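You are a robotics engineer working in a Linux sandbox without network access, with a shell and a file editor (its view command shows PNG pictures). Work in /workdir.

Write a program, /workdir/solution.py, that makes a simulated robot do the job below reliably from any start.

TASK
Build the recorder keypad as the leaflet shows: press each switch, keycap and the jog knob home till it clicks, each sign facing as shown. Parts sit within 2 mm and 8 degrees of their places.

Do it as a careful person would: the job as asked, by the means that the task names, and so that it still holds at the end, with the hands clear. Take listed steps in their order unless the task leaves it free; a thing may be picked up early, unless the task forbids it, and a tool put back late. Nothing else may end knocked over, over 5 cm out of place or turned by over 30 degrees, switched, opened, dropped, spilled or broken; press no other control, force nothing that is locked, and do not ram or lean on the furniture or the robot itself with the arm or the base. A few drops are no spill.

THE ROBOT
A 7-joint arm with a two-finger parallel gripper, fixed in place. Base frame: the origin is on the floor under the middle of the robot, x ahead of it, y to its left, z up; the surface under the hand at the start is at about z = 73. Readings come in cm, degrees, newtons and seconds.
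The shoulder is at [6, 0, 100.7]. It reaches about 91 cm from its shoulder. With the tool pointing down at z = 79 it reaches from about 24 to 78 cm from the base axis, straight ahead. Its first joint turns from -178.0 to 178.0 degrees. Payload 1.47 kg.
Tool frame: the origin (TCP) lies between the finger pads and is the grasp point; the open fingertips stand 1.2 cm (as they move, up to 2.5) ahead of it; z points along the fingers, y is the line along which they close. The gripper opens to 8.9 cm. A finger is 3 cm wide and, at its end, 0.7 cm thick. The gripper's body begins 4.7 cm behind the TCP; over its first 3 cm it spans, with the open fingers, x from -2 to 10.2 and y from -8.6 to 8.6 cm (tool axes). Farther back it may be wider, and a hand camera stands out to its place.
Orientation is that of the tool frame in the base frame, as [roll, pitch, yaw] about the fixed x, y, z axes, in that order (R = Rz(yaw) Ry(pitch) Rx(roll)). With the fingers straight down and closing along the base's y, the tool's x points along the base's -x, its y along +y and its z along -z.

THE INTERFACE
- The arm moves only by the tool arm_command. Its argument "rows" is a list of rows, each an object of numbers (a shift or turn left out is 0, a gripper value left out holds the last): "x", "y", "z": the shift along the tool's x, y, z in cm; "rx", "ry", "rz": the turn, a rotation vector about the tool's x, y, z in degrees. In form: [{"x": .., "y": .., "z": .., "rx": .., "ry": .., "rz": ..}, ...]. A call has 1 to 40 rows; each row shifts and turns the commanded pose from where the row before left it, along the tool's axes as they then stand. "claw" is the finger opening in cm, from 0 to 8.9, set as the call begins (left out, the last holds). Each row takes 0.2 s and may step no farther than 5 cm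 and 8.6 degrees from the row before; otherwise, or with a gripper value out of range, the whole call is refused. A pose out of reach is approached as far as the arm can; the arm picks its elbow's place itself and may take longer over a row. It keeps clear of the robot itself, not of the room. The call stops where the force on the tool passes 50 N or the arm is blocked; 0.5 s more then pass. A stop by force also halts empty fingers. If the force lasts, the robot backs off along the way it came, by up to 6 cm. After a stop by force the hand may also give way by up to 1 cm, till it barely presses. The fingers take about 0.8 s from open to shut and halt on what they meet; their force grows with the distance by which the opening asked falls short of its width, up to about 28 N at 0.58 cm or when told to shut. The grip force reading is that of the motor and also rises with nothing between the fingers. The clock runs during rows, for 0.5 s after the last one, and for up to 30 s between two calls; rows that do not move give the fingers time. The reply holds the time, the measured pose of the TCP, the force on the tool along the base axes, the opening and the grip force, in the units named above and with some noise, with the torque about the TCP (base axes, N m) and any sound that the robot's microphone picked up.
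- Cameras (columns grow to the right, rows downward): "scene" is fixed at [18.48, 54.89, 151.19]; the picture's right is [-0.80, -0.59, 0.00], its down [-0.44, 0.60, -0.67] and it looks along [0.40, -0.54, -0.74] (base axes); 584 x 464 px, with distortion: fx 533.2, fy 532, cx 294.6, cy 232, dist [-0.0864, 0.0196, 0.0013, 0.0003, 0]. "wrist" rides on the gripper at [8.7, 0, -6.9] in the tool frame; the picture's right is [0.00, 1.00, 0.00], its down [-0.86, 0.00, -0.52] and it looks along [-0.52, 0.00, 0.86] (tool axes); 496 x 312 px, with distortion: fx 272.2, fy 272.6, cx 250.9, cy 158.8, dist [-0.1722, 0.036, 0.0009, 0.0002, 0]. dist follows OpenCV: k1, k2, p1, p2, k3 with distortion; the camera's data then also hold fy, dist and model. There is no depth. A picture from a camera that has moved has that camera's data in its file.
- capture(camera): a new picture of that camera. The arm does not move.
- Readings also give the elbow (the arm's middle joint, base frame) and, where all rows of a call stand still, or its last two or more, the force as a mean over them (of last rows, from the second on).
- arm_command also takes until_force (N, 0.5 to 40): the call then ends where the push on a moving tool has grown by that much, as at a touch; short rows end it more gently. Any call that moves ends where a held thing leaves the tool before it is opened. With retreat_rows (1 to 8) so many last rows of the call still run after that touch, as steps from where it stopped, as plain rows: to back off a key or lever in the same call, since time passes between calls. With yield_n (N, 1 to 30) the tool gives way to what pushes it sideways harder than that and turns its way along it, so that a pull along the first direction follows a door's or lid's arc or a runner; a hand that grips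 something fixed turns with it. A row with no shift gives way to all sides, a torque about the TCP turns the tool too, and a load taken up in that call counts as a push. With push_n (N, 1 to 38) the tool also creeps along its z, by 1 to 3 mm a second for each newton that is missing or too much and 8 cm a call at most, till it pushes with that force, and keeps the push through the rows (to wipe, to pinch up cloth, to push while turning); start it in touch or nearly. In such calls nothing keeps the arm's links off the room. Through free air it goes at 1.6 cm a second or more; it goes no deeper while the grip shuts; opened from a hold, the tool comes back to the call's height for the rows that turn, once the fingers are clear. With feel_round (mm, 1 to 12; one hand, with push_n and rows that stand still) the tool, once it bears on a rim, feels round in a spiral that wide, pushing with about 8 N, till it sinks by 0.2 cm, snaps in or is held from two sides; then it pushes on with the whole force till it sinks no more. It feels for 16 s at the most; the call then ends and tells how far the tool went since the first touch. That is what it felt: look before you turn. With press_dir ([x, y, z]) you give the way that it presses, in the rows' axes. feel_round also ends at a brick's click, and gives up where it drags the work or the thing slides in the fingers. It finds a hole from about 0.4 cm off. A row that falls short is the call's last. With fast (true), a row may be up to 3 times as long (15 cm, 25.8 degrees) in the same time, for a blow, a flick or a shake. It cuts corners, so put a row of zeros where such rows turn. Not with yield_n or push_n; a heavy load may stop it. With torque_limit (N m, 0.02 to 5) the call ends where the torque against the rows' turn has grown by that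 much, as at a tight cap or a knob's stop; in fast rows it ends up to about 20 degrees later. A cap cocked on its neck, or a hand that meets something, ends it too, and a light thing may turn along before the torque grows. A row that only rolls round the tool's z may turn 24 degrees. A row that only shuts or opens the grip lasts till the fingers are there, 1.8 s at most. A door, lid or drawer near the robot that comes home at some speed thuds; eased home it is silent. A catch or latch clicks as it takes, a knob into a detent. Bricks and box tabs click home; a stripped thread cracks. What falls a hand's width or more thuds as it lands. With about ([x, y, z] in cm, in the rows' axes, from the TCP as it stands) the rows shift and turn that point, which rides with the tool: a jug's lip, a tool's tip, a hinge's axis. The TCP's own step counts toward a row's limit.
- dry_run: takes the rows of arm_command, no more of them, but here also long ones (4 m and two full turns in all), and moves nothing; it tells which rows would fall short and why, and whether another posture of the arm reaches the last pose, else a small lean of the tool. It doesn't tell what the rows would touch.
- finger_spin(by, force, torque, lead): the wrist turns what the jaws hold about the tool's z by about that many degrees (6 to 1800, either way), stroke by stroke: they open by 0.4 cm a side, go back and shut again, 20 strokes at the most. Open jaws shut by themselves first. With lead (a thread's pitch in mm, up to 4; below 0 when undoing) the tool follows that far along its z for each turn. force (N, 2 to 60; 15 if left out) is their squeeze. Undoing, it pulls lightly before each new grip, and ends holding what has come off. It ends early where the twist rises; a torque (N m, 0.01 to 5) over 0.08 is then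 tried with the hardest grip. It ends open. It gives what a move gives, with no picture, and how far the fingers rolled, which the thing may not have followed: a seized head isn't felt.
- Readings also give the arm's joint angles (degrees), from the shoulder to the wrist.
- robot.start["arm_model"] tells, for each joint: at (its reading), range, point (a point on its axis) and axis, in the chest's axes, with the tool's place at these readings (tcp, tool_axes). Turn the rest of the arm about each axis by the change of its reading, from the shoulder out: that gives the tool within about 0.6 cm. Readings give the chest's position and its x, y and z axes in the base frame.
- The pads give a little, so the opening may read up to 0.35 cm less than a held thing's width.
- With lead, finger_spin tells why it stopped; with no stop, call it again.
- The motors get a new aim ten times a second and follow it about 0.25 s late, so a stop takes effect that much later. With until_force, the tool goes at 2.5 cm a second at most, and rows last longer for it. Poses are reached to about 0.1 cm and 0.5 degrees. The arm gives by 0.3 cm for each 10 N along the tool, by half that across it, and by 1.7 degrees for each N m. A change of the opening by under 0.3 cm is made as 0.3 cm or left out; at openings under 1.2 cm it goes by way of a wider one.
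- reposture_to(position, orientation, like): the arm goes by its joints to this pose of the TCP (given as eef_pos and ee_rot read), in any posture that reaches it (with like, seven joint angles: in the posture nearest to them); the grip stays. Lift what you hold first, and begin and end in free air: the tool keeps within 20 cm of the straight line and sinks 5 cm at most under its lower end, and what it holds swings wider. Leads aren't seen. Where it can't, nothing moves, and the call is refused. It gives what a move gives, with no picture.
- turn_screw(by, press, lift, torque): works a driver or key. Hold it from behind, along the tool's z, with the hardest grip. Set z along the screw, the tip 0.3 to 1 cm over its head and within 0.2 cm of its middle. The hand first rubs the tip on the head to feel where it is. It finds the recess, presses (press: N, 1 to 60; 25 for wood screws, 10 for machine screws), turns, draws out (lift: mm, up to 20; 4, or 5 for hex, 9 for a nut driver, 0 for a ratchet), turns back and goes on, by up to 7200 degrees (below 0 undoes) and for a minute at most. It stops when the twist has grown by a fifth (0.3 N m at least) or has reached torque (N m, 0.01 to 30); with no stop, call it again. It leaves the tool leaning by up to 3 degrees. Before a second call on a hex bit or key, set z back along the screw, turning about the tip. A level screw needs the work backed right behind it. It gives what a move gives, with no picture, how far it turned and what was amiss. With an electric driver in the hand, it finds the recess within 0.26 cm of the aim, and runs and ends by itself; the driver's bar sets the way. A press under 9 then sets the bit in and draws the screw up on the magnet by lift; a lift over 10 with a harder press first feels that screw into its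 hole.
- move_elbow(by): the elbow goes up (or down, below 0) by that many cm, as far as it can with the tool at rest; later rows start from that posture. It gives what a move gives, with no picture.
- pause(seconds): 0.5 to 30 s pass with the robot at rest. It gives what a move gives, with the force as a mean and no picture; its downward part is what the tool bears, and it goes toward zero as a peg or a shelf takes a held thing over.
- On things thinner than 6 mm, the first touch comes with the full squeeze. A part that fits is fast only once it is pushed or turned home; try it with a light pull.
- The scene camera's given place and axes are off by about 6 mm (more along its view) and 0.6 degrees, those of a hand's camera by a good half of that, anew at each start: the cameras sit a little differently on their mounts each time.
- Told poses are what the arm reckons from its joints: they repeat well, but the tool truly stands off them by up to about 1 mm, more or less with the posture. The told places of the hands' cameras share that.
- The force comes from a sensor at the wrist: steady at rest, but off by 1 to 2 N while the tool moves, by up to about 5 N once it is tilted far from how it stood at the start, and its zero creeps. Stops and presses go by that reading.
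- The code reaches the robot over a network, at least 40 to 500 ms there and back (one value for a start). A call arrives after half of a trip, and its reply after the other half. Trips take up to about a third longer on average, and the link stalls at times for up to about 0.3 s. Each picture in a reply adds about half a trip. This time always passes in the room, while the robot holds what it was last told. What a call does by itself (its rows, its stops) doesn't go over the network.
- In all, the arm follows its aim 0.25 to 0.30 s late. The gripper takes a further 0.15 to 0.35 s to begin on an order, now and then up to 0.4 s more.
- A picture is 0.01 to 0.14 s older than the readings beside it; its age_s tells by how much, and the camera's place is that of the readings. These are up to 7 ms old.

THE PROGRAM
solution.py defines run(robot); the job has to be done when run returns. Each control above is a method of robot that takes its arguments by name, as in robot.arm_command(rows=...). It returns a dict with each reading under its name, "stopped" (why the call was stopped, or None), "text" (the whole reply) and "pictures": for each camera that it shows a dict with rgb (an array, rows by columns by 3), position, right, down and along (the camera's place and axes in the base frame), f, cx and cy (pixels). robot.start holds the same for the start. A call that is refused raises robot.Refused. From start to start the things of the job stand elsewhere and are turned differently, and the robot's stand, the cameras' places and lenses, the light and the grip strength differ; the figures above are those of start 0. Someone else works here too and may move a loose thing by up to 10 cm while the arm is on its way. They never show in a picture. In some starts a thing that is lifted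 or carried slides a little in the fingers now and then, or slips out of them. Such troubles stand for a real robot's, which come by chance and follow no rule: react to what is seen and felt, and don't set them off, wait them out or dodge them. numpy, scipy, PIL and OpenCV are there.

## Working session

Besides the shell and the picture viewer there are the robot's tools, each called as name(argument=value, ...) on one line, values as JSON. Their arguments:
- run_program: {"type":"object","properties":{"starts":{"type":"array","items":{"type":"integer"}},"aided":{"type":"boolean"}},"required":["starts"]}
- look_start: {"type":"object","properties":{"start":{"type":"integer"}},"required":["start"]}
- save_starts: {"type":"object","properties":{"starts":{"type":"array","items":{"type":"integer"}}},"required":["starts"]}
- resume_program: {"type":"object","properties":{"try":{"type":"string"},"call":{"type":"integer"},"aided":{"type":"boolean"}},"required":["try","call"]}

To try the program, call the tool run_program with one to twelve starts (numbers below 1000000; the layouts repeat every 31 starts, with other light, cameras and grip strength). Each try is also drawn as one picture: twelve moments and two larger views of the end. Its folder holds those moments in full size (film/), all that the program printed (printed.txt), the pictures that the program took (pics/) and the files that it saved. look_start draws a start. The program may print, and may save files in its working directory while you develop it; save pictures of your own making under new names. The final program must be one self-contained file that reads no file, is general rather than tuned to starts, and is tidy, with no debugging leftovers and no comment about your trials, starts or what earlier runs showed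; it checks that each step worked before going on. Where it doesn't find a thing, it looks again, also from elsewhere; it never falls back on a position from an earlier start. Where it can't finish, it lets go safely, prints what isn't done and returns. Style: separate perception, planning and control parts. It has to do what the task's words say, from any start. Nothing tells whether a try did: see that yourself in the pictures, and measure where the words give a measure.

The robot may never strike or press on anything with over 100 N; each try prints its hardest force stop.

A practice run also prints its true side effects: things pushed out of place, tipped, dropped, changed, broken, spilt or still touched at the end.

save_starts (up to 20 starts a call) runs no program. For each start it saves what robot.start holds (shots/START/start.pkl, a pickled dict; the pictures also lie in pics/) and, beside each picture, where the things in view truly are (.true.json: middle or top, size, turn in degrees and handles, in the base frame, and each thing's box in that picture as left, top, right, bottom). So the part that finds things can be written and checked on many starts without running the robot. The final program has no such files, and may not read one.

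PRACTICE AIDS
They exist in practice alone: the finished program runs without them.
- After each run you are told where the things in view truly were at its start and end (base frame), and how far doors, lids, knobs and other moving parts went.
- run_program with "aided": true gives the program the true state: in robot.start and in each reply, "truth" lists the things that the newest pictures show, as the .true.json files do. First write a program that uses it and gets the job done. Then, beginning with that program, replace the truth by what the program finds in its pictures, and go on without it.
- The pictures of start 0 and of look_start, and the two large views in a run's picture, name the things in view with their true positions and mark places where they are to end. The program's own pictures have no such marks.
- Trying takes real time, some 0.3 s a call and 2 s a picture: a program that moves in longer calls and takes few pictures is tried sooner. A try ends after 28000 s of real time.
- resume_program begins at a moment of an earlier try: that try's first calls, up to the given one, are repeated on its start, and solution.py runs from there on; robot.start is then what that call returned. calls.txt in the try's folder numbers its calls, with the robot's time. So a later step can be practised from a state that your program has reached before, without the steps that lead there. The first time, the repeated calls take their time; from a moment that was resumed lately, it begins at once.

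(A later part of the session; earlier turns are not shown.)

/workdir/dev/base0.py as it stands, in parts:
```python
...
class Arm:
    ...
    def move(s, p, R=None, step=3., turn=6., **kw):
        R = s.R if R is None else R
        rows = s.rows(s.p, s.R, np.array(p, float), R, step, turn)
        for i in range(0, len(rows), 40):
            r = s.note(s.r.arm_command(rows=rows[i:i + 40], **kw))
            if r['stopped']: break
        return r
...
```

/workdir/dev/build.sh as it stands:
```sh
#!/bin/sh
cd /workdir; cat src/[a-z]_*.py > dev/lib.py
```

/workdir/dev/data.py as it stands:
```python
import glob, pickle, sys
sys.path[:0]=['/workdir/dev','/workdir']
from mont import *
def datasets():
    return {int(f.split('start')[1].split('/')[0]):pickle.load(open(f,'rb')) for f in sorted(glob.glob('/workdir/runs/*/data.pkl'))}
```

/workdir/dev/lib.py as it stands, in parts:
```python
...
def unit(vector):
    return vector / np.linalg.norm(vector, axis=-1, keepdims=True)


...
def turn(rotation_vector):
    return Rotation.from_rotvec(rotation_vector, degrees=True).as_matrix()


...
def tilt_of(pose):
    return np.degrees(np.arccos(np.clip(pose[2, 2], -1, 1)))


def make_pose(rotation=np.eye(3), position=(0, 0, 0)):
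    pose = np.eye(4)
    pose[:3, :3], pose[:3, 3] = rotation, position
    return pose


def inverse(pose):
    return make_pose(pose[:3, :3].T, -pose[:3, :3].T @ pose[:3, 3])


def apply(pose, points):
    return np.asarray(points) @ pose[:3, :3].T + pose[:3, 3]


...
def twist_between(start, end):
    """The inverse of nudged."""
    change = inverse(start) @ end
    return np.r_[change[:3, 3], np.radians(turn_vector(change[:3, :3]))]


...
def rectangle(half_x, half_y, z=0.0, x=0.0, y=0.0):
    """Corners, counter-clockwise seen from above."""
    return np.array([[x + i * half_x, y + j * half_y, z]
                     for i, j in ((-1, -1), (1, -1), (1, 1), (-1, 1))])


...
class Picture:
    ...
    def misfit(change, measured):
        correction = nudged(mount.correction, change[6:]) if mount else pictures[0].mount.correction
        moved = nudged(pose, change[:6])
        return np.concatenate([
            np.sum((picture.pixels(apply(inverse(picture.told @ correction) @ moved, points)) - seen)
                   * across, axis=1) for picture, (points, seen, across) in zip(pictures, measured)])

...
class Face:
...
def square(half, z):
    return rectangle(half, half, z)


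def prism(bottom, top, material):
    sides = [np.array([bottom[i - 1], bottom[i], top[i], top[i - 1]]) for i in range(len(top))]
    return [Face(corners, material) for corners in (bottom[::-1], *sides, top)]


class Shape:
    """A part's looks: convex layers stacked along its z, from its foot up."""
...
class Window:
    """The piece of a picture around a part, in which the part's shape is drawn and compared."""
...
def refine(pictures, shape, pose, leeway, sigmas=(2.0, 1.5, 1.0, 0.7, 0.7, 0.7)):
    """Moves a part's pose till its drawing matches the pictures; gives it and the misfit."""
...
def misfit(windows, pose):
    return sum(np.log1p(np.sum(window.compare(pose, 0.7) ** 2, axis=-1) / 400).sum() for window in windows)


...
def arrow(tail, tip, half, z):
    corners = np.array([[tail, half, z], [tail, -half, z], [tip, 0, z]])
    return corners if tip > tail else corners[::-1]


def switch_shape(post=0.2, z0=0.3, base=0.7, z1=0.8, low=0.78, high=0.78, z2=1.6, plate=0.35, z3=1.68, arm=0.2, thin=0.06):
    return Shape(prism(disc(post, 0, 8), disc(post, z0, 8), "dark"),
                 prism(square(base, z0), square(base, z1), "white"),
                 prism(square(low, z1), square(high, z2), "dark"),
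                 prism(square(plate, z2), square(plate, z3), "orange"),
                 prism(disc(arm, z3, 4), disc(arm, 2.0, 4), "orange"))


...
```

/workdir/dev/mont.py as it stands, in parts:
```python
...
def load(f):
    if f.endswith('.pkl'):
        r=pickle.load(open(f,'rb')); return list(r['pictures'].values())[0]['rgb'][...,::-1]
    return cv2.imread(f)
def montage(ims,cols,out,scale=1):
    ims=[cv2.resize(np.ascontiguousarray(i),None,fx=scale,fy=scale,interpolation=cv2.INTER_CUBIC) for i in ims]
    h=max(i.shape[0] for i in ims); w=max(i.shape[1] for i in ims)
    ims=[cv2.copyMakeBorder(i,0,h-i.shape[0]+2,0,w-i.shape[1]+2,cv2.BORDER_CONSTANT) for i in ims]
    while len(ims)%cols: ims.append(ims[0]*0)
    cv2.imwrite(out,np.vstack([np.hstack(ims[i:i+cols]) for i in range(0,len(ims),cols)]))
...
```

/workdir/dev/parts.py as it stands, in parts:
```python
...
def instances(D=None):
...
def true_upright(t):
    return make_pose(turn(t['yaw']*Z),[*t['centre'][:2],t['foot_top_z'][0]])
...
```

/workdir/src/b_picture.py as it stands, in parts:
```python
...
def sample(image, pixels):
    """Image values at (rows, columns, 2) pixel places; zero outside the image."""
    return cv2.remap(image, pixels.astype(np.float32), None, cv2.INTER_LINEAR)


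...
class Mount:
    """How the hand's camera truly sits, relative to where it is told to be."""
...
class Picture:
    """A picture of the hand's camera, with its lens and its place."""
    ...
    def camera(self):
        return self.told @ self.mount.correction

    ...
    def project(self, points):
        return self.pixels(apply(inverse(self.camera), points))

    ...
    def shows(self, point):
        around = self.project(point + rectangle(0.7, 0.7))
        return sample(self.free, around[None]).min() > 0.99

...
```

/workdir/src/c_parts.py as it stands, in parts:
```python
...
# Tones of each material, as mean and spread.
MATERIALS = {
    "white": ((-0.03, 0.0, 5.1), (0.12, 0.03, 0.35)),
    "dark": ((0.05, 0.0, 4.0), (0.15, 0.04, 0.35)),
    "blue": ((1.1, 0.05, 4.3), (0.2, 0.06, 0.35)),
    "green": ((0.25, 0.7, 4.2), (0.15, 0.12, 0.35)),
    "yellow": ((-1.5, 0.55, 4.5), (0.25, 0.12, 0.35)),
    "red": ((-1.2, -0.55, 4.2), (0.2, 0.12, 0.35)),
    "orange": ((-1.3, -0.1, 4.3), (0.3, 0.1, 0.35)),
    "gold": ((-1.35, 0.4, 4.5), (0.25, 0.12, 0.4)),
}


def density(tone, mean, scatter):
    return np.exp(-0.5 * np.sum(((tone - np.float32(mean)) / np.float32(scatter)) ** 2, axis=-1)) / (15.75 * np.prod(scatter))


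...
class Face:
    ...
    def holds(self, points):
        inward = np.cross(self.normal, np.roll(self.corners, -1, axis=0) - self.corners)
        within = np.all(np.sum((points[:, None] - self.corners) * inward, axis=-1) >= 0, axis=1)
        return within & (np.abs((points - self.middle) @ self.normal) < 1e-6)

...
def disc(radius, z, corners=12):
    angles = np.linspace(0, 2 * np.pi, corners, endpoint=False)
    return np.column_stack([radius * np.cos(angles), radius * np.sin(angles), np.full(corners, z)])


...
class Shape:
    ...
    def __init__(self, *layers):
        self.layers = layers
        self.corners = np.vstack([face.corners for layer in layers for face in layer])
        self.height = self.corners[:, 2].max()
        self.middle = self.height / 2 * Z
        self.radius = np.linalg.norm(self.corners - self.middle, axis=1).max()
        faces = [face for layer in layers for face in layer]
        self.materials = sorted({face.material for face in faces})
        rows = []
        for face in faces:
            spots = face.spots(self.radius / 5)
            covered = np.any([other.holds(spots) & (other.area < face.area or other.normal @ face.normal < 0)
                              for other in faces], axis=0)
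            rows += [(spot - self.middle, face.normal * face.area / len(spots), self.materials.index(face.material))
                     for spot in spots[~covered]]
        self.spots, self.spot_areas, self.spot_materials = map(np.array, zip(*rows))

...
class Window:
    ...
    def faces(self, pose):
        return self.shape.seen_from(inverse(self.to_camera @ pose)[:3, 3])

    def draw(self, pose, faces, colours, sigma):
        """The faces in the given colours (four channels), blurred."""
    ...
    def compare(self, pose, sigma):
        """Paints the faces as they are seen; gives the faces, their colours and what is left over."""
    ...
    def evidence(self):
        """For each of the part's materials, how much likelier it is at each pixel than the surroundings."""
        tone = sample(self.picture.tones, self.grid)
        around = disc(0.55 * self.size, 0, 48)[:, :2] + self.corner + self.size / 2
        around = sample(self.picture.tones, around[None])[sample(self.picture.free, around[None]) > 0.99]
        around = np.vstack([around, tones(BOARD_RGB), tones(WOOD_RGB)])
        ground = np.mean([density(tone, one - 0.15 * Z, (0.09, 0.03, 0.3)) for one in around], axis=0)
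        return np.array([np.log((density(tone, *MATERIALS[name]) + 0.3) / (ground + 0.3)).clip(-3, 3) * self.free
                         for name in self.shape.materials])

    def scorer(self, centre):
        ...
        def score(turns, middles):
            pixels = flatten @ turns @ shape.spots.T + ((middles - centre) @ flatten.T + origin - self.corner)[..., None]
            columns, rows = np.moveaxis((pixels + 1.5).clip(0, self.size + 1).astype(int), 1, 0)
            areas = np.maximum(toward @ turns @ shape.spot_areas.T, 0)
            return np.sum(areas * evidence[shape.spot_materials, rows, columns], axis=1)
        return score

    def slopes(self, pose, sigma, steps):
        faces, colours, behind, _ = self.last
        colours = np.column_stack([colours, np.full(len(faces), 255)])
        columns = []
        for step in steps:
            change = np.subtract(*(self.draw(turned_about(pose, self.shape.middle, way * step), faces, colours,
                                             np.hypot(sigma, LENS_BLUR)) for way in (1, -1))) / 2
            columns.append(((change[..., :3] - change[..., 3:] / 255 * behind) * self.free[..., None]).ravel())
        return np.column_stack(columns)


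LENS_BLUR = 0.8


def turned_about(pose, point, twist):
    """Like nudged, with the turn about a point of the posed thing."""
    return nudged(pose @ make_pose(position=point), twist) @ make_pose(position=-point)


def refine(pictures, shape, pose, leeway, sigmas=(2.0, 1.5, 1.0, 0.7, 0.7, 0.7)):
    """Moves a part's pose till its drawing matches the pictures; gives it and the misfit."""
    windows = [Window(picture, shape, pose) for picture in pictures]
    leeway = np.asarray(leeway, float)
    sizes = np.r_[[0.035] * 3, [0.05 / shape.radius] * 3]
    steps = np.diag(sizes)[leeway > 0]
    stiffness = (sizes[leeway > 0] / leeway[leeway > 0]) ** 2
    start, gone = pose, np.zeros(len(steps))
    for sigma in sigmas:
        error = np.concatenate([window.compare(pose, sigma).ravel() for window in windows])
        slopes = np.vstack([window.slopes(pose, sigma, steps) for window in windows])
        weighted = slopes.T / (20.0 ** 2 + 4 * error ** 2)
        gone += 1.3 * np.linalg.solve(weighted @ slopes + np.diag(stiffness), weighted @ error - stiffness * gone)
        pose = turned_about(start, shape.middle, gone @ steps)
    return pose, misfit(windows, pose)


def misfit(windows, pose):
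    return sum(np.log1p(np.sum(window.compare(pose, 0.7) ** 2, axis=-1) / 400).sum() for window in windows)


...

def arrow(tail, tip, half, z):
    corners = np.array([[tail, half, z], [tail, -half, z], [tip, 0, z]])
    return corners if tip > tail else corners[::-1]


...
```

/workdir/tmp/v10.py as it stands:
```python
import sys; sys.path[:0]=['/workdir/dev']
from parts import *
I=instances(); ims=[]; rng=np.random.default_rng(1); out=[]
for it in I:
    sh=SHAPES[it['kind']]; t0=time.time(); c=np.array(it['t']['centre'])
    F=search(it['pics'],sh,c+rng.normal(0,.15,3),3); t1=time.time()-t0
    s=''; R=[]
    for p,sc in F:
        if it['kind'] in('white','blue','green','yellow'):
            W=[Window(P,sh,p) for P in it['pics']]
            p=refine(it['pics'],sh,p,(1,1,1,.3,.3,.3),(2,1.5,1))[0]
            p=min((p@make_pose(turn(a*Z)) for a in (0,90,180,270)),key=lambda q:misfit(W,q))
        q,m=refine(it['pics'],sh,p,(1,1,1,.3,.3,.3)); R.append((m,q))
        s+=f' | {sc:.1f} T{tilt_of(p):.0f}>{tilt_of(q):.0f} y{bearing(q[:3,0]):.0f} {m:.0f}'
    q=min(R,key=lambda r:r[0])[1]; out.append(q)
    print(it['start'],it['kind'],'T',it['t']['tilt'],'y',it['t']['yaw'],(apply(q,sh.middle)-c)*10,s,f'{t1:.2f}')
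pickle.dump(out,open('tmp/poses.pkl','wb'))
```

View /workdir/tmp/m.png

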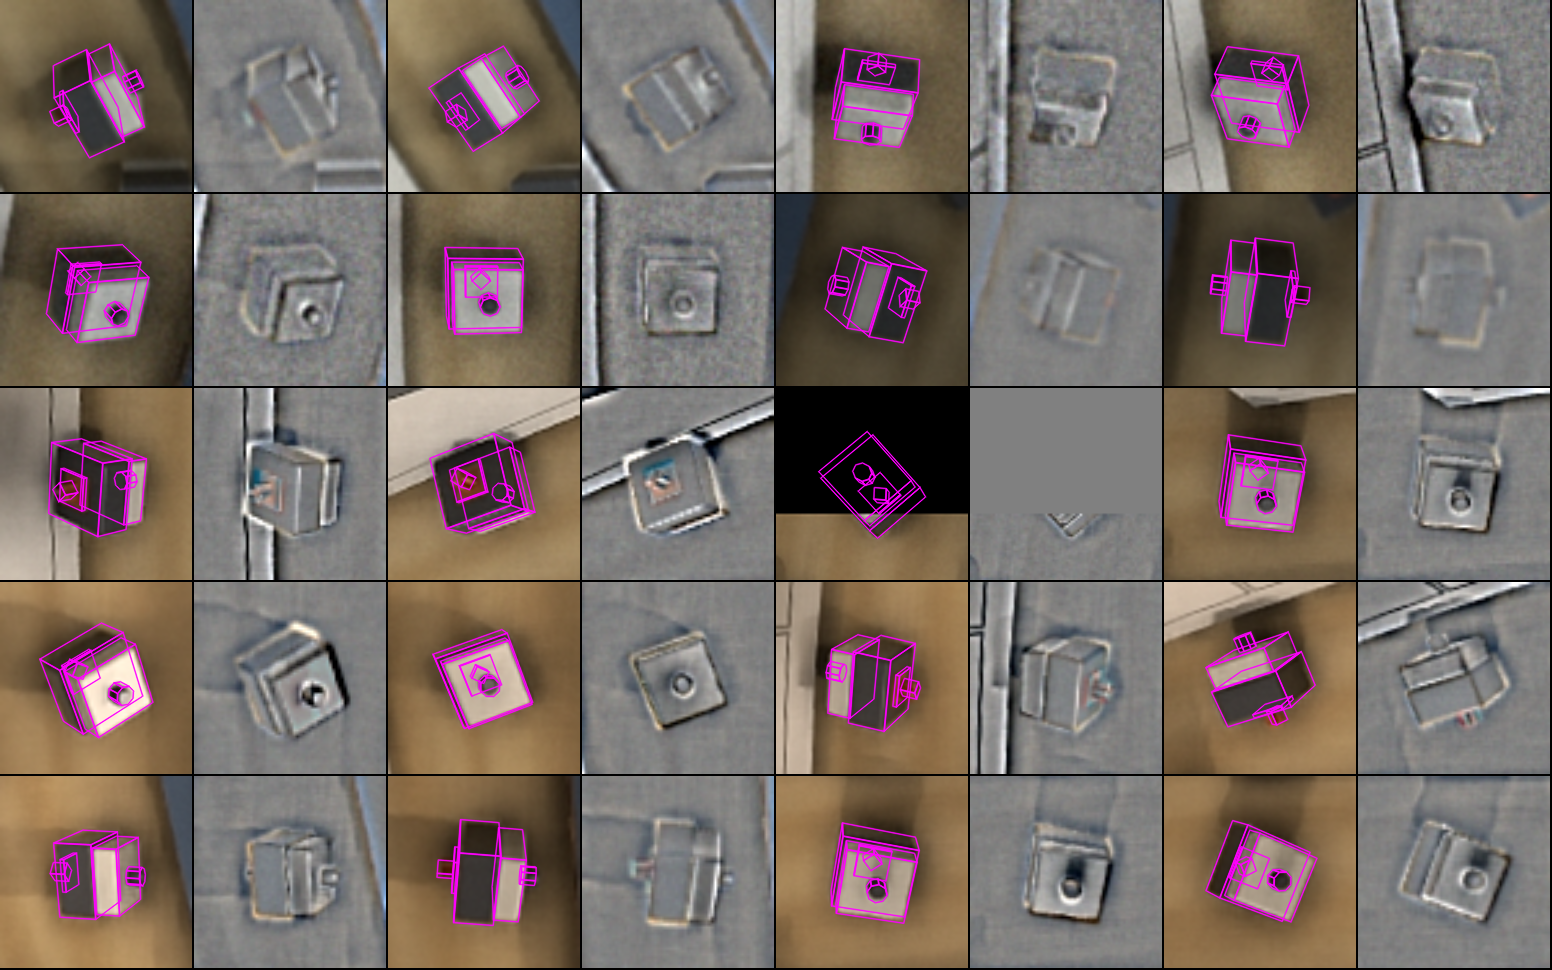

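```bash
cd /workdir; cat > tmp/v12.py <<'E'
import sys; sys.path[:0]=['/workdir/dev']
from parts import *
import lib
cv2.setNumThreads(1)
I=instances(); Q=pickle.load(open('tmp/poses.pkl','rb'))
which=sys.argv[1]
def octagon(h,c,z): return np.array([[h,-h+c,z],[h,h-c,z],[h-c,h,z],[c-h,h,z],[-h,h-c,z],[-h,c-h,z],[c-h,-h,z],[h-c,-h,z]])
def cap(kind,low,high,top,bot,sz,sc):
    marks={'white':[arrow(0.43,-0.06,0.3,sz),arrow(0.01,-0.48,0.3,sz)],'blue':[arrow(-0.43,0.06,0.3,sz),arrow(-0.01,0.48,0.3,sz)],'black':[square(.3,sz)],'green':[arrow(-0.24,0.44,0.39,sz)],'yellow':[rectangle(0.1,0.33,sz,x) for x in (-.2,.2)]}[kind]
    return Shape(prism(square(low,bot),square(high,top),'white')+[Face(m*[sc,sc,1],'dark') for m in marks])
if which=='switch':
    par=dict(post=0.2,z0=0.3,base=0.7,z1=0.8,low=0.78,high=0.78,z2=1.6,plate=0.35,z3=1.68,arm=0.2); mk=lambda k,p:switch_shape(**p)
else:
    par=dict(low=.9,high=.88,top=1.1,bot=0.,sz=1.1,sc=1.); mk=lambda k,p:cap(k,**p)
L=[]
for it,q in zip(I,Q):
    if (it['kind']=='switch')!=(which=='switch') or it['kind']=='knob': continue
    T=it['t']['tilt']; sh=mk(it['kind'],par)
    if T==0: q=true_upright(it['t'])
    elif abs(tilt_of(q)-T)>12: continue
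    else:
        c=apply(q,sh.middle); R=turn(unit(np.cross(Z,q[:3,2]))*(T-tilt_of(q)))@q[:3,:3]; q=make_pose(R,c-R@sh.middle)
    L.append([it,q])
for rnd in range(7):
    for l in L:
        t=0 if l[0]['t']['tilt']==0 else .003
        l[1]=refine(l[0]['pics'],mk(l[0]['kind'],par),l[1],(1,1,1,t,t,.3),(1,.7,.7))[0]
    def cost(p):
        shs={k:mk(k,p) for k in {l[0]['kind'] for l in L}}
        for s in shs.values(): s.radius=1.4; s.middle=np.array([0,0,1. if which=='switch' else .55])
        return sum(misfit([Window(P,shs[it['kind']],q) for P in it['pics']],q) for it,q in L)
    c0=cost(par)
    for k in par:
        h=.025; a,b=cost({**par,k:par[k]-h}),cost({**par,k:par[k]+h})
        d=np.clip(h*(a-b)/(2*max(a+b-2*c0,1e-3)),-.04,.04); c=cost({**par,k:par[k]+d})
        if c<c0: par[k]+=d; c0=c
    print(round(c0),{k:round(float(v),3) for k,v in par.items()},np.mean([q[2,3]-it['t']['foot_top_z'][0] for it,q in L if it['t']['tilt']==0]).round(3),flush=True)
E
export OMP_NUM_THREADS=1 OPENBLAS_NUM_THREADS=1; python3 tmp/v12.py switch > tmp/o1 2>&1 & python3 tmp/v12.py cap > tmp/o2 2>&1; wait; cat tmp/o1 tmp/o2
```

```text
61111 {'post': 0.195, 'z0': 0.315, 'base': 0.672, 'z1': 0.812, 'low': 0.74, 'high': 0.744, 'z2': 1.582, 'plate': 0.343, 'z3': 1.647, 'arm': 0.217} 0.043
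58874 {'post': 0.194, 'z0': 0.315, 'base': 0.665, 'z1': 0.813, 'low': 0.743, 'high': 0.745, 'z2': 1.576, 'plate': 0.346, 'z3': 1.647, 'arm': 0.217} 0.058
58477 {'post': 0.194, 'z0': 0.317, 'base': 0.665, 'z1': 0.813, 'low': 0.742, 'high': 0.746, 'z2': 1.574, 'plate': 0.346, 'z3': 1.636, 'arm': 0.218} 0.06
58322 {'post': 0.194, 'z0': 0.317, 'base': 0.663, 'z1': 0.813, 'low': 0.742, 'high': 0.746, 'z2': 1.574, 'plate': 0.346, 'z3': 1.635, 'arm': 0.218} 0.062
58262 {'post': 0.194, 'z0': 0.317, 'base': 0.663, 'z1': 0.813, 'low': 0.742, 'high': 0.746, 'z2': 1.574, 'plate': 0.347, 'z3': 1.635, 'arm': 0.218} 0.062
58231 {'post': 0.194, 'z0': 0.316, 'base': 0.663, 'z1': 0.813, 'low': 0.742, 'high': 0.746, 'z2': 1.574, 'plate': 0.347, 'z3': 1.635, 'arm': 0.218} 0.061
58205 {'post': 0.194, 'z0': 0.317, 'base': 0.663, 'z1': 0.813, 'low': 0.741, 'high': 0.746, 'z2': 1.574, 'plate': 0.347, 'z3': 1.635, 'arm': 0.218} 0.061
44169 {'low': 0.86, 'high': 0.863, 'top': 1.068, 'bot': 0.04, 'sz': 1.13, 'sc': 0.96} -0.016
40876 {'low': 0.84, 'high': 0.863, 'top': 1.057, 'bot': 0.04, 'sz': 1.13, 'sc': 0.948} -0.009
40215 {'low': 0.835, 'high': 0.863, 'top': 1.049, 'bot': 0.049, 'sz': 1.133, 'sc': 0.948} -0.005
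40044 {'low': 0.835, 'high': 0.863, 'top': 1.046, 'bot': 0.049, 'sz': 1.133, 'sc': 0.948} -0.003
39956 {'low': 0.835, 'high': 0.863, 'top': 1.046, 'bot': 0.051, 'sz': 1.133, 'sc': 0.945} -0.002
39989 {'low': 0.835, 'high': 0.863, 'top': 1.046, 'bot': 0.051, 'sz': 1.133, 'sc': 0.945} -0.002
39924 {'low': 0.835, 'high': 0.863, 'top': 1.045, 'bot': 0.052, 'sz': 1.133, 'sc': 0.947} -0.002
```

```bash
cd /workdir; python3 - <<'E'
s=open('src/c_parts.py').read()
i=s.index('def arrow(')
s=s[:i]+'''def arrow(tail, tip, half):
    corners = np.array([[tail, half, 0], [tail, -half, 0], [tip, 0, 0]])
    return corners if tip > tail else corners[::-1]


def cap_shape(material, ink, *marks):
    body = prism(square(0.84, 0.05), square(0.86, 1.05), material)
    return Shape(body + [Face(mark + 1.13 * Z, ink) for mark in marks])


# Edges are rounded, so the shapes are drawn a little smaller than the parts measure.
SHAPES = {
    "switch": Shape(prism(disc(0.19, 0, 8), disc(0.19, 0.33, 8), "grey"),
                    prism(square(0.665, 0.33), square(0.665, 0.83), "white"),
                    prism(square(0.745, 0.83), square(0.745, 1.6), "grey"),
                    prism(square(0.345, 1.6), square(0.345, 1.66), "orange"),
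                    prism(disc(0.22, 1.66, 4), disc(0.22, 2.0, 4), "orange")),
    "white": cap_shape("white", "grey", arrow(0.41, -0.06, 0.285), arrow(0.01, -0.455, 0.285)),
    "blue": cap_shape("blue", "white", arrow(-0.41, 0.06, 0.285), arrow(-0.01, 0.455, 0.285)),
    "black": cap_shape("black", "white", square(0.29, 0)),
    "green": cap_shape("green", "white", arrow(-0.23, 0.42, 0.37)),
    "yellow": cap_shape("yellow", "olive", rectangle(0.1, 0.32, x=-0.19), rectangle(0.1, 0.32, x=0.19)),
    "red": cap_shape("red", "white", disc(0.34, 0)),
    "knob": Shape(prism(disc(2.08, 0.03, 24), disc(2.08, 1.47, 24), "black") + [Face(disc(1.85, 1.53, 24), "gold")]),
}


'''
s=s.replace("(np.abs((points - self.middle) @ self.normal) < 1e-6)","(np.abs((points - self.middle) @ self.normal) < 0.09)")
s=s.replace("""            covered = np.any([other.holds(spots) & (other.area < face.area or other.normal @ face.normal < 0)
                              for other in faces], axis=0)""","""            covered = np.any([other.holds(spots) & (other.area < face.area or other.normal @ face.normal < 0)
                              for other in faces if abs(other.normal @ face.normal) > 0.99], axis=0)""")
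open('src/c_parts.py','w').write(s)
E
sh dev/build.sh
cat > tmp/v13.py <<'E'
import sys; sys.path[:0]=['/workdir/dev']
from parts import *
# material stats from upright parts in all pictures + tilted close-ups
D=datasets(); S=pickle.load(open('tmp/scenes.pkl','rb')); M={}; ims=[]
def add(P,sh,q,kind):
    w=Window(P,sh,q); F=w.faces(q); tn=sample(P.tones,w.grid)
    for i,f in enumerate(F):
        c=np.zeros((len(F),4)); c[i]=255
        m=(w.draw(q,F,c,.8)[...,0]>190)&(w.free>.99)
        if m.sum()>2: M.setdefault((f.material,kind if f.material in('white','grey','black') else ''),[]).append(np.c_[tn[m],np.full(m.sum(),(q[:3,:3]@f.normal)[2])])
for k,d in D.items():
    m=Mount(S[k][0],3); ps=[p for p in d['pics'] if p['tag'] not in('scene','over')]
    Ps=[Picture(p['pic'],p['tool'],p['w'],m) for p in ps]
    for t in d['truth']:
        kind={'key switch':'switch','jog knob':'knob'}.get(t['name'],t['name'].split()[0])
        if not('keycap' in t['name'] or kind in('switch','knob')) or t['tilt']: continue
        V=[P for P,p in zip(Ps,ps) if P.shows(np.array(t['centre'])) and any(u['centre']==t['centre'] for u in p['truth']) and np.linalg.norm(P.camera[:3,3]-t['centre'])<30 and unit(P.camera[:3,3]-t['centre'])[2]>.7]
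        if len(V)<2: continue
        sh=SHAPES[kind]; q=refine(V[:6],sh,true_upright(t),(.1,.1,.1,0,0,.03),(1,.7,.7))[0]
        for P in V[:6]: add(P,sh,q,kind)
        if kind in('yellow','red','knob') and len(V)>3:
            s=2 if kind=='knob' else 1
            xy=np.stack(np.meshgrid(np.arange(-1.2,1.2,.0125)*s,np.arange(1.2,-1.2,-.0125)*s,[sh.height]),-1)[:,:,0]
            a=np.mean([sample(P.rgb,P.project(apply(q,xy))) for P in V[:6]],0); a=(a*255/a.max()).astype(np.uint8)[...,::-1].copy()
            a[::16,::16]=(255,0,255); a[96,::4]=a[::4,96]=(255,0,255); ims.append(a)
I=instances(D); Q=pickle.load(open('tmp/poses.pkl','rb'))
for it,q in zip(I,Q):
    if it['t']['tilt'] and abs(tilt_of(q)-it['t']['tilt'])<12:
        for P in it['pics']: add(P,SHAPES[it['kind']],q,it['kind'])
for k in sorted(M):
    v=np.vstack(M[k]); print(k,end=' ')
    for lo,hi in((.7,1.1),(.3,.7),(-1,.3)):
        u=v[(v[:,3]>lo)&(v[:,3]<=hi),:3]
        if len(u)>20: print('|',len(u),u.mean(0),u.std(0),end=' ')
    print()
montage(ims[:14],7,'tmp/m.png',1.2)
E
python3 tmp/v13.py
```

```text
('black', 'black') | 19441 [ 0.07 -0.01  4.14] [0.05 0.01 0.2 ] | 700 [-0.03 -0.01  3.61] [0.13 0.02 0.24] | 4825 [ 0.14 -0.02  3.61] [0.13 0.02 0.23] 
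('black', 'knob') | 8462 [-0.18  0.04  3.95] [0.25 0.05 0.37] | 9395 [ 0.21 -0.    3.48] [0.41 0.06 0.37] 
('blue', '') | 16099 [ 0.87 -0.02  4.66] [0.15 0.02 0.13] | 393 [ 0.84 -0.02  4.14] [0.18 0.02 0.12] | 5521 [ 0.79 -0.02  4.02] [0.27 0.02 0.26] 
('gold', '') | 52652 [-1.12  0.35  4.76] [0.27 0.09 0.34] 
('green', '') | 14549 [0.1  0.54 4.53] [0.06 0.08 0.11] | 3646 [0.01 0.49 4.07] [0.19 0.1  0.22] 
('grey', 'switch') | 74891 [-0.03 -0.02  4.61] [0.14 0.03 0.46] | 1942 [-0.15  0.02  4.25] [0.17 0.03 0.22] | 25164 [0.01 0.01 4.35] [0.21 0.03 0.59] 
('grey', 'white') | 1224 [-0.05  0.02  4.63] [0.04 0.01 0.33] | 28 [-0.08  0.03  4.5 ] [0.02 0.01 0.33] 
('olive', '') | 661 [-1.19  0.39  4.23] [0.31 0.11 0.24] 
('orange', '') | 10205 [-0.74 -0.09  4.82] [0.36 0.05 0.38] | 76 [-0.7  -0.09  3.72] [0.32 0.07 0.56] | 800 [-1.21 -0.06  4.23] [0.56 0.06 0.57] 
('red', '') | 15265 [-0.97 -0.45  4.44] [0.16 0.06 0.12] | 4102 [-0.85 -0.46  3.88] [0.24 0.07 0.21] 
('white', 'black') | 2109 [0.01 0.01 5.4 ] [0.02 0.   0.11] | 24 [-0.04  0.    5.39] [0.   0.   0.08] 
('white', 'blue') | 921 [ 0.11 -0.01  5.39] [0.06 0.01 0.09] 
('white', 'green') | 1023 [-0.    0.06  5.38] [0.03 0.04 0.1 ] 
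('white', 'red') | 1833 [-0.07 -0.03  5.35] [0.07 0.03 0.08] 
('white', 'switch') | 8092 [-0.07  0.02  5.39] [0.11 0.02 0.2 ] | 1016 [-0.11  0.03  5.11] [0.12 0.02 0.25] | 4868 [-0.06  0.02  4.82] [0.14 0.02 0.33] 
('white', 'white') | 18966 [-0.03  0.01  5.41] [0.03 0.01 0.13] | 1548 [-0.03  0.02  5.28] [0.03 0.01 0.14] | 4566 [-0.08  0.02  4.86] [0.09 0.01 0.28] 
('yellow', '') | 12409 [-1.21  0.42  4.87] [0.23 0.08 0.16] | 4023 [-1.15  0.38  4.3 ] [0.33 0.12 0.22] 
```

View /workdir/tmp/m.png

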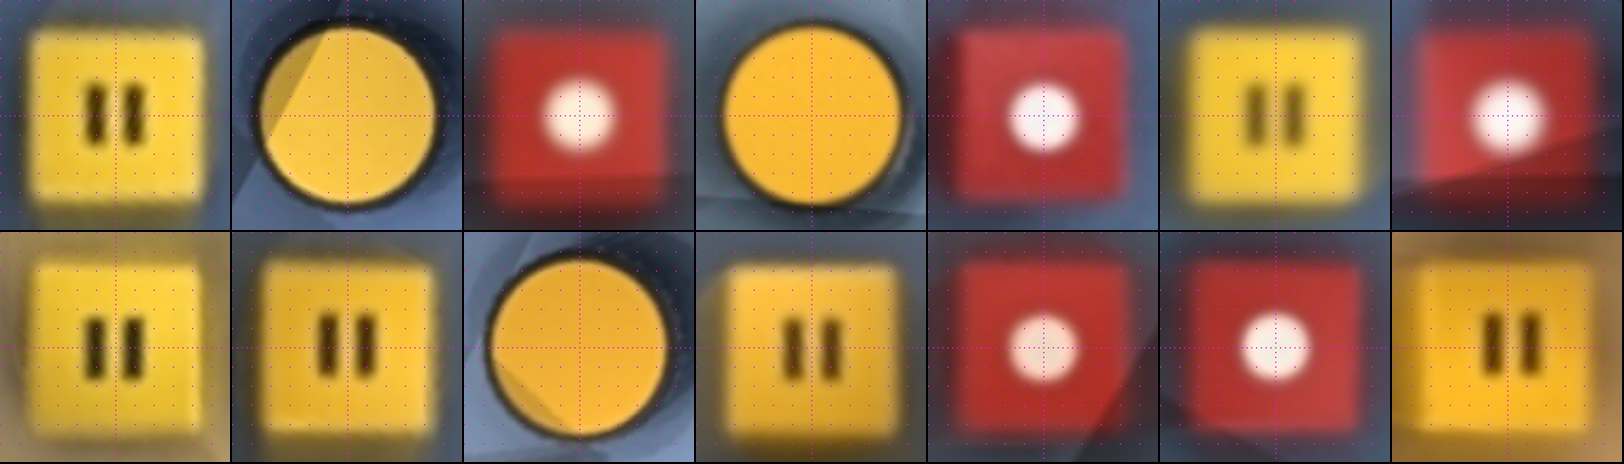

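```bash
cd /workdir; sed -i "s/if not('keycap' in t\['name'\] or kind in('switch','knob')) or t\['tilt'\]: continue/if not('keycap' in t['name'] or kind in('switch','knob')) or t['tilt'] or 'holder' in t['name']: continue/" tmp/v13.py; python3 tmp/v13.py | grep -E "switch|orange"
python3 - <<'E'
s=open('/workdir/src/c_parts.py').read()
i=s.index('MATERIALS = {'); j=s.index('}',i)
s=s[:i]+'''MATERIALS = {
    "white": ((-0.03, 0.015, 5.36), (0.09, 0.03, 0.2)),
    "grey": ((0.02, 0.0, 4.45), (0.1, 0.03, 0.22)),
    "black": ((0.05, 0.0, 4.12), (0.11, 0.03, 0.24)),
    "blue": ((0.85, -0.02, 4.63), (0.18, 0.03, 0.18)),
    "green": ((0.07, 0.52, 4.55), (0.12, 0.1, 0.18)),
    "yellow": ((-1.2, 0.41, 4.86), (0.24, 0.09, 0.18)),
    "olive": ((-0.9, 0.3, 4.15), (0.4, 0.14, 0.27)),
    "red": ((-0.93, -0.45, 4.44), (0.2, 0.08, 0.18)),
    "orange": ((-0.88, -0.11, 4.68), (0.24, 0.05, 0.3)),
    "gold": ((-1.12, 0.35, 4.76), (0.27, 0.09, 0.35)),
'''+s[j:]
s=s.replace('''        return np.array([np.log((density(tone, *MATERIALS[name]) + 0.3) / (ground + 0.3)).clip(-3, 3) * self.free
                         for name in self.shape.materials])''','''        own = np.array([density(tone, mean - shade * SIDE_SHADE * Z, np.multiply(scatter, 1 + 0.35 * shade))
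                        for mean, scatter in map(MATERIALS.get, self.shape.materials) for shade in (0, 1)])
        return np.log((own + 0.2) / (ground + 0.2)).clip(-3, 3) * self.free''')
s=s.replace('''            return np.sum(areas * evidence[shape.spot_materials, rows, columns], axis=1)''','''            shaded = turns[:, 2] @ unit(shape.spot_areas).T < 0.5
            return np.sum(areas * evidence[2 * shape.spot_materials + shaded, rows, columns], axis=1)''')
s=s.replace("LENS_BLUR = 0.8\n","LENS_BLUR = 0.8\nSIDE_SHADE = 0.53\n")
open('/workdir/src/c_parts.py','w').write(s)
E
sh dev/build.sh; python3 tmp/v10.py
```

```text
('grey', 'switch') | 61007 [-0.02 -0.03  4.4 ] [0.15 0.03 0.19] | 1942 [-0.15  0.02  4.25] [0.17 0.03 0.22] | 20473 [0.02 0.01 4.09] [0.23 0.03 0.28] 
('orange', '') | 8372 [-0.89 -0.11  4.66] [0.16 0.02 0.21] | 76 [-0.7  -0.09  3.72] [0.32 0.07 0.56] | 689 [-1.39 -0.07  4.03] [0.34 0.06 0.3 ] 
('white', 'switch') | 8092 [-0.07  0.02  5.39] [0.11 0.02 0.2 ] | 1016 [-0.11  0.03  5.11] [0.12 0.02 0.25] | 4367 [-0.06  0.02  4.75] [0.14 0.02 0.27] 
17 green T 0 y 17.0 [-0.06 -0.22  0.45]  | 9.4 T9>6 y17 994 | 9.0 T171>173 y-73 2243 | 8.4 T167>170 y-67 2428 0.33
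17 switch T 0 y 99.0 [-0.26  0.3   0.4 ]  | 3.8 T6>4 y-82 3059 | 2.7 T34>31 y103 3993 0.23
17 black T 0 y 158.0 [-0.12  0.53  0.09]  | 9.9 T4>6 y-113 1113 | 9.1 T169>165 y156 3583 0.27
19 green T 0 y 62.0 [ 0.37 -0.36  0.74]  | 9.2 T11>7 y63 1828 | 8.6 T168>166 y153 3168 | 8.1 T134>137 y57 3858 0.25
19 switch T 0 y 12.0 [-0.46 -0.58  0.56]  | 5.9 T5>1 y-167 278 0.24
19 switch T 0 y 167.0 [-0.61 -0.41  0.35]  | 5.7 T11>1 y77 1039 0.24
19 black T 90 y 100.0 [-1.08 -0.37 -0.27]  | 6.6 T95>89 y-173 1074 | 6.4 T88>93 y71 1701 | 4.8 T5>5 y89 2999 0.26
19 blue T 28 y 113.0 [-1.11 -0.09 -0.18]  | 8.2 T28>28 y113 1613 | 7.9 T156>154 y112 3449 | 7.6 T128>136 y31 4370 0.26
37 white T 0 y -26.0 [0.31 0.4  1.43]  | 10.7 T9>4 y-24 2805 | 10.4 T177>174 y-27 4287 | 10.1 T117>117 y53 6403 0.29
37 switch T 0 y -90.0 [1.11 0.07 0.42]  | 3.7 T34>13 y-177 4984 | 3.7 T11>6 y179 4774 0.28
37 switch T 90 y 94.0 [0.62 1.26 0.71]  | 5.4 T87>87 y-85 1583 | 1.4 T26>39 y8 4531 0.26
37 switch T 0 y -110.0 [0.37 1.27 1.27]  | 3.9 T17>11 y161 1489 | 3.0 T36>31 y150 2088 0.25
37 yellow T 23 y -37.0 [0.31 0.43 1.11]  | 9.5 T151>151 y-34 3277 | 9.3 T137>142 y132 3918 | 9.3 T134>135 y-30 3754 0.22
37 knob T 15 y -67.0 [0.89 0.36 0.63]  | 17.7 T19>16 y-163 7000 0.31
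42 green T 0 y -148.0 [0.53 0.62 1.08]  | 10.2 T4>2 y-148 1308 | 9.7 T174>175 y33 2927 | 9.3 T146>147 y29 3485 0.26
42 switch T 0 y 66.0 [0.42 0.61 0.81]  | 5.2 T6>1 y156 741 0.20
42 white T 41 y 112.0 [0.3  1.48 0.55]  | 9.5 T49>47 y113 2809 | 9.5 T155>158 y112 6490 | 9.4 T131>134 y-67 3200 0.20
42 switch T 150 y -7.0 [0.2  1.24 0.78]  | 4.5 T144>149 y173 3257 | 3.4 T165>160 y-6 3729 | -0.2 T8>5 y176 6535 0.19
42 switch T 150 y -89.0 [0.49 1.25 0.48]  | 3.9 T146>149 y-89 1987 | 1.9 T131>139 y11 3425 | -2.9 T20>22 y-176 6128 0.21
42 blue T 0 y -95.0 [0.06 1.22 1.26]  | 9.2 T6>3 y-95 1749 | 8.8 T165>164 y-96 3696 | 8.4 T171>172 y89 3662 0.20
43 green T 0 y 13.0 [-0.51  0.44  0.11]  | 9.5 T9>6 y14 1426 | 9.0 T172>173 y104 2784 | 8.5 T141>139 y19 3342 0.20
43 white T 0 y -10.0 [-0.94 -0.03  0.53]  | 10.6 T2>2 y-10 1776 | 10.5 T172>173 y170 2555 | 10.2 T6>2 y-10 1775 0.20
43 switch T 90 y 92.0 [-0.92  0.41 -0.7 ]  | 5.6 T94>90 y-101 479 | 1.9 T20>29 y86 2397 0.19
43 switch T 0 y 8.0 [-0.91 -0.98  0.15]  | 4.8 T17>12 y99 386 | 4.5 T18>5 y-172 338 | 3.7 T18>14 y9 613 0.20
43 blue T 90 y -106.0 [-1.06  0.26 -0.07]  | 6.0 T91>91 y170 1364 | 6.0 T91>90 y-106 1212 | 5.5 T79>83 y173 1595 0.21
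46 green T 0 y 115.0 [-0.69 -0.97  0.7 ]  | 10.1 T3>2 y115 1171 | 9.3 T174>176 y25 2572 | 9.2 T144>143 y111 3163 0.21
46 white T 31 y 108.0 [ 0.09  0.04 -0.44]  | 10.0 T35>36 y108 2890 | 9.9 T162>162 y-72 4063 | 9.7 T150>146 y-72 3471 0.21
46 switch T 0 y 173.0 [1.2  0.07 0.18]  | 4.3 T6>15 y175 3976 | 3.3 T31>22 y-94 4508 0.20
46 switch T 0 y 30.0 [-0.77  0.24 -0.06]  | 5.3 T1>1 y30 3696 0.21
46 switch T 0 y -125.0 [-0.62  0.22  0.39]  | 6.2 T8>0 y-35 516 0.21
46 blue T 0 y -24.0 [-0.9   0.12  0.75]  | 9.9 T2>1 y-24 1302 | 9.5 T171>175 y156 2920 0.22
48 green T 0 y 17.0 [ 0.31 -0.43  0.9 ]  | 10.1 T5>4 y17 963 | 9.4 T174>176 y17 2328 | 9.2 T163>168 y23 2660 0.21
48 white T 32 y 29.0 [-0.1   0.42  1.55]  | 10.7 T36>36 y29 2724 | 10.2 T140>141 y-56 3558 | 10.0 T142>142 y122 3374 0.21
48 switch T 0 y 99.0 [ 0.25 -0.17  1.  ]  | 3.9 T8>2 y9 3246 0.21
48 switch T 30 y 1.0 [0.83 0.52 0.1 ]  | 5.7 T7>5 y-4 4235 | 5.7 T31>26 y-91 3070 | 5.3 T27>22 y180 3472 0.22
48 black T 0 y 158.0 [ 0.33 -0.44  1.24]  | 10.6 T2>5 y158 1565 | 9.4 T166>166 y-18 4127 0.23
48 switch T 150 y -24.0 [-0.35  0.22  0.88]  | 3.4 T156>152 y65 1678 | -1.3 T5>13 y-18 3926 0.21
52 white T 0 y 54.0 [-0.16 -0.25  0.13]  | 10.5 T9>2 y54 2661 | 10.2 T170>172 y144 4066 | 10.0 T152>165 y145 4494 0.22
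52 blue T 0 y 175.0 [-0.22  0.28 -0.03]  | 9.8 T2>1 y175 1558 | 9.4 T173>172 y-5 3862 0.23
52 switch T 150 y -73.0 [-0.1   0.72  0.26]  | 2.3 T156>150 y17 1631 | -1.0 T4>7 y-158 6235 0.24
52 switch T 90 y 180.0 [ 0.2   0.5  -0.72]  | 2.1 T95>90 y-29 3738 | -0.3 T34>35 y-112 6907 0.22
52 switch T 90 y -103.0 [ 0.55  0.79 -0.51]  | 5.7 T96>88 y-152 1413 | 2.5 T23>25 y-13 5234 0.23
52 switch T 150 y 65.0 [-0.28  0.52  0.2 ]  | 6.4 T154>151 y-26 1817 | 2.2 T9>13 y70 5528 0.22
53 switch T 150 y 149.0 [-0.36 -1.1  -0.22]  | 2.9 T157>150 y58 1448 | -4.5 T26>26 y132 5233 0.23
53 switch T 0 y 162.0 [-0.33 -1.39  0.44]  | 5.8 T11>1 y-109 441 0.23
53 switch T 0 y 126.0 [-0.12 -2.02  0.3 ]  | 4.9 T25>13 y38 1020 | 4.3 T6>4 y37 757 0.21
53 white T 0 y -118.0 [-0.01 -1.25  0.33]  | 10.4 T177>177 y-119 3097 | 10.4 T4>1 y-119 2269 0.27
53 black T 0 y -82.0 [ 0.56 -1.27  0.56]  | 10.4 T12>5 y-82 1106 | 9.3 T167>161 y-169 4216 0.28
53 knob T 13 y 86.0 [ 0.31 -1.28 -0.92]  | 25.6 T16>15 y39 10143 0.35
61 green T 0 y -81.0 [0.03 0.73 0.6 ]  | 10.0 T1>0 y-81 1123 | 9.5 T173>177 y-81 2824 | 9.4 T166>168 y-80 2931 0.27
61 switch T 0 y 175.0 [0.04 0.33 0.23]  | 6.2 T9>1 y85 290 | 6.0 T15>1 y175 290 0.26
61 white T 0 y 165.0 [0.4  0.46 0.8 ]  | 10.9 T2>1 y166 1278 | 10.5 T173>174 y75 2654 | 10.2 T116>114 y-12 4678 0.28
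61 switch T 90 y 91.0 [-0.65  0.19 -0.07]  | 0.4 T88>87 y91 2544 | -1.8 T33>43 y-179 5189 0.27
61 switch T 0 y -94.0 [ 0.16  0.2  -0.03]  | 5.4 T7>2 y-4 1299 0.26
61 black T 30 y -125.0 [-0.52  0.6  -0.01]  | 9.3 T36>31 y137 1764 | 8.6 T143>142 y-43 4988 | 8.3 T161>156 y-128 4968 0.27
```

```bash
cd /workdir; python3 - <<'E'
s=open('/workdir/src/c_parts.py').read()
i=s.index('def refine('); j=s.index('def misfit(')
s=s[:i]+'''def refine(pictures, shape, pose, freedom=np.eye(6), sigmas=(1.8, 1.2, 0.8, 0.7, 0.7, 0.7)):
    """Moves a part's pose till its drawing matches the pictures.

    Each row of `freedom` is a twist about the part's middle along which it may move.
    """
    windows = [Window(picture, shape, pose) for picture in pictures]
    motion = np.hstack([window.motion(pose, freedom) for window in windows])
    strengths, ways = np.linalg.eigh(motion @ motion.T / len(windows))
    steps = 0.6 * (ways / np.sqrt(strengths + 9)).T @ freedom    # each moves the drawing by about 0.6 px
    start, gone = pose, np.zeros(len(steps))
    for sigma in sigmas:
        error = np.concatenate([window.compare(pose, sigma).ravel() for window in windows])
        slopes = np.vstack([window.slopes(pose, sigma, steps) for window in windows])
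        weighted = slopes.T / (400 + 4 * error ** 2)
        change = np.linalg.solve(weighted @ slopes + 0.1 * np.eye(len(steps)), weighted @ error - 0.1 * gone)
        gone += np.clip(1.5 * change, -2, 2)
        pose = turned_about(start, shape.middle, gone @ steps)
    return pose


'''+s[j:]
s=s.replace('''    def slopes(self''','''    def motion(self, pose, twists):
        """How fast the part's visible surface moves in the picture along each twist."""
        toward = unit(inverse(self.to_camera @ pose)[:3, 3])
        share = np.maximum(self.shape.spot_areas @ toward, 0)
        rest, *moved = (self.picture.project(apply(turned_about(pose, self.shape.middle, 0.01 * twist),
                                                   self.shape.spots + self.shape.middle))
                        for twist in (np.zeros(6), *twists))
        return ((moved - rest) * np.sqrt(share / share.sum())[:, None] / 0.01).reshape(len(twists), -1)

    def slopes(self''')
s=s.replace('"grey": ((0.02, 0.0, 4.45), (0.1, 0.03, 0.22))','"grey": ((0.0, -0.01, 4.45), (0.12, 0.03, 0.22))')
open('/workdir/src/c_parts.py','w').write(s)
E
sh dev/build.sh
cat > tmp/v14.py <<'E'
import sys; sys.path[:0]=['/workdir/dev']
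from parts import *
I=instances(); rng=np.random.default_rng(1); E={}
for it in I:
    if it['t']['tilt']: continue
    sh=SHAPES[it['kind']]; p0=true_upright(it['t']); s=''
    for k in range(3):
        p=turned_about(p0,sh.middle,rng.normal(0,1,6)*[.05,.05,.05,.13,.13,.05]*(k>0))
        q=refine(it['pics'],sh,p); s+=f'  {tilt_of(p):.0f}>{tilt_of(q):.1f}'
    q=refine(it['pics'],sh,p0,np.eye(6)[[0,1,2,5]])
    one=[twist_between(q,refine([P],sh,q,np.eye(6)[[0,1,5]])) for P in it['pics']]
    print(it['start'],it['kind'],s,(q-p0)[:3,3]*10,np.degrees(twist_between(p0,q)[5]).round(1),'single',np.array([np.linalg.norm(o[:2])*10 for o in one]),np.degrees([o[5] for o in one]))
E
python3 tmp/v14.py
```

```text
17 green   0>3.1  2>2.5  4>2.9 [-0.55 -0.1  -0.24] 0.5 single [0.3  0.02 0.15] [ 0.85  0.14 -0.41]
17 switch   0>3.9  4>18.2  16>3.4 [-0.58  0.15  0.53] -0.2 single [0.36 0.29 0.11] [-1.32  0.17  0.09]
17 black   0>6.5  1>6.7  8>6.0 [-0.67  0.44 -0.49] 0.4 single [0.15 0.14 0.31] [-0.3  -0.44  0.63]
19 green   0>3.4  8>3.9  9>2.9 [-0.2  -0.38 -0.07] -0.5 single [0.09 0.12 0.31] [-0.7   1.22  0.09]
19 switch   0>1.3  12>1.3  3>1.3 [-0.51 -0.5   0.55] 0.6 single [0.22 0.16 0.23] [-0.01 -1.02 -0.3 ]
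19 switch   0>0.7  5>0.6  7>0.5 [-0.61 -0.35  0.34] -0.4 single [0.07 0.04 0.1 ] [ 0.07 -2.68  0.52]
37 white   0>0.6  8>1.4  20>17.4 [0.42 0.35 0.66] 0.3 single [0.13 0.12 0.14] [-0.15  0.27 -0.11]
37 switch   0>2.5  7>2.7  11>4.5 [0.7  0.07 0.34] 0.3 single [0.05 0.25 0.2 ] [-0.31 -0.46  0.15]
37 switch   0>0.9  7>4.8  7>2.4 [0.53 0.23 1.32] -0.4 single [0.24 0.11 0.18] [-0.34 -0.01 -0.07]
42 green   0>1.8  1>1.7  10>1.5 [0.31 0.69 0.43] 0.8 single [0.13 0.05 0.37] [ 0.12  0.25 -1.06]
42 switch   0>0.7  4>0.8  15>1.2 [0.41 0.58 0.8 ] 0.4 single [0.24 0.09 0.05] [-0.39 -0.26  0.39]
42 blue   0>1.5  16>2.3  4>1.4 [-0.17  1.13  0.59] 0.8 single [0.2  0.19 0.12] [-0.27 -0.76  0.53]
43 green   0>5.1  10>6.1  4>5.3 [-0.87  0.39 -0.47] 0.4 single [0.34 0.4  0.24] [-1.56 -0.18  0.68]
43 white   0>1.7  18>16.5  4>1.5 [-0.98  0.07 -0.1 ] 0.0 single [0.25 0.14 0.26] [ 0.39 -0.37 -0.13]
43 switch   0>3.3  14>8.5  7>3.6 [-0.76 -0.48  0.19] 0.2 single [0.04 0.04 0.07] [-0.08  0.58 -1.  ]
46 green   0>1.4  8>1.6  4>1.4 [-0.68 -1.08  0.04] 0.0 single [0.1  0.16 0.21] [ 0.53 -0.43  0.12]
46 switch   0>9.8  14>13.5  5>13.4 [-0.7   0.01  0.13] 0.4 single [0.17 0.11 0.18] [-0.16  0.27 -0.15]
46 switch   0>0.8  10>0.8  8>0.9 [-0.86  0.24 -0.09] 0.2 single [0.1  0.33 0.25] [ 0.03 -0.52 -0.31]
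46 switch   0>0.4  11>0.6  8>3.0 [-0.63  0.21  0.39] -0.4 single [0.09 0.11 0.18] [ 0.2   0.13 -0.2 ]
46 blue   0>1.3  14>0.6  9>1.1 [-0.99  0.04  0.08] 0.4 single [0.07 0.11 0.1 ] [ 0.49 -0.3  -0.71]
48 green   0>3.1  17>3.2  10>2.9 [ 0.04 -0.56  0.16] 0.7 single [0.12 0.07 0.23] [ 1.07 -0.53 -0.04]
48 switch   0>1.3  10>0.8  2>1.3 [ 0.16 -0.18  1.  ] -0.0 single [0.1  0.04 0.1 ] [-0.36  0.56 -0.51]
48 black   0>4.6  8>4.6  11>3.9 [-0.07 -0.37  0.62] 0.5 single [0.08 0.4  0.13] [ 0.23 -0.49 -0.21]
52 white   0>2.1  5>1.9  11>1.2 [-0.28 -0.21 -0.45] -0.0 single [0.01 0.05 0.03] [ 0.48 -0.22 -0.29]
52 blue   0>1.0  10>1.0  7>1.3 [-0.2   0.37 -0.69] 0.4 single [0.01 0.09 0.05] [-0.35  0.15  0.42]
53 switch   0>0.6  17>0.7  2>0.7 [-0.39 -1.42  0.46] -0.5 single [0.12 0.03 0.09] [ 0.21 -0.57  0.46]
53 switch   0>3.6  5>3.7  19>14.5 [-0.26 -1.79  0.37] 0.1 single [0.09 0.27 0.13] [-0.28  0.84  0.31]
53 white   0>0.9  5>0.9  19>1.0 [-0.08 -1.25 -0.36] -0.9 single [0.24 0.32 0.09] [-0.13  0.74  0.24]
53 black   0>3.9  11>4.4  11>3.8 [ 0.16 -1.32 -0.09] 0.3 single [0.08 0.11 0.01] [ 0.33  0.64 -1.  ]
61 green   0>0.3  6>0.3  17>2.9 [ 0.02  0.73 -0.04] 0.2 single [0.07 0.14 0.05] [-0.46  0.08  0.02]
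61 switch   0>1.1  12>1.0  11>1.0 [-0.04  0.35  0.28] -0.3 single [0.12 0.09 0.12] [-0.04 -0.2  -0.34]
61 white   0>0.8  13>0.8  7>0.8 [0.39 0.49 0.13] 0.5 single [0.33 0.08 0.17] [ 0.21  0.21 -0.12]
61 switch   0>1.6  9>1.7  4>1.7 [0.12 0.26 0.02] -0.1 single [0.08 0.03 0.08] [-0.94  0.48  0.52]
```

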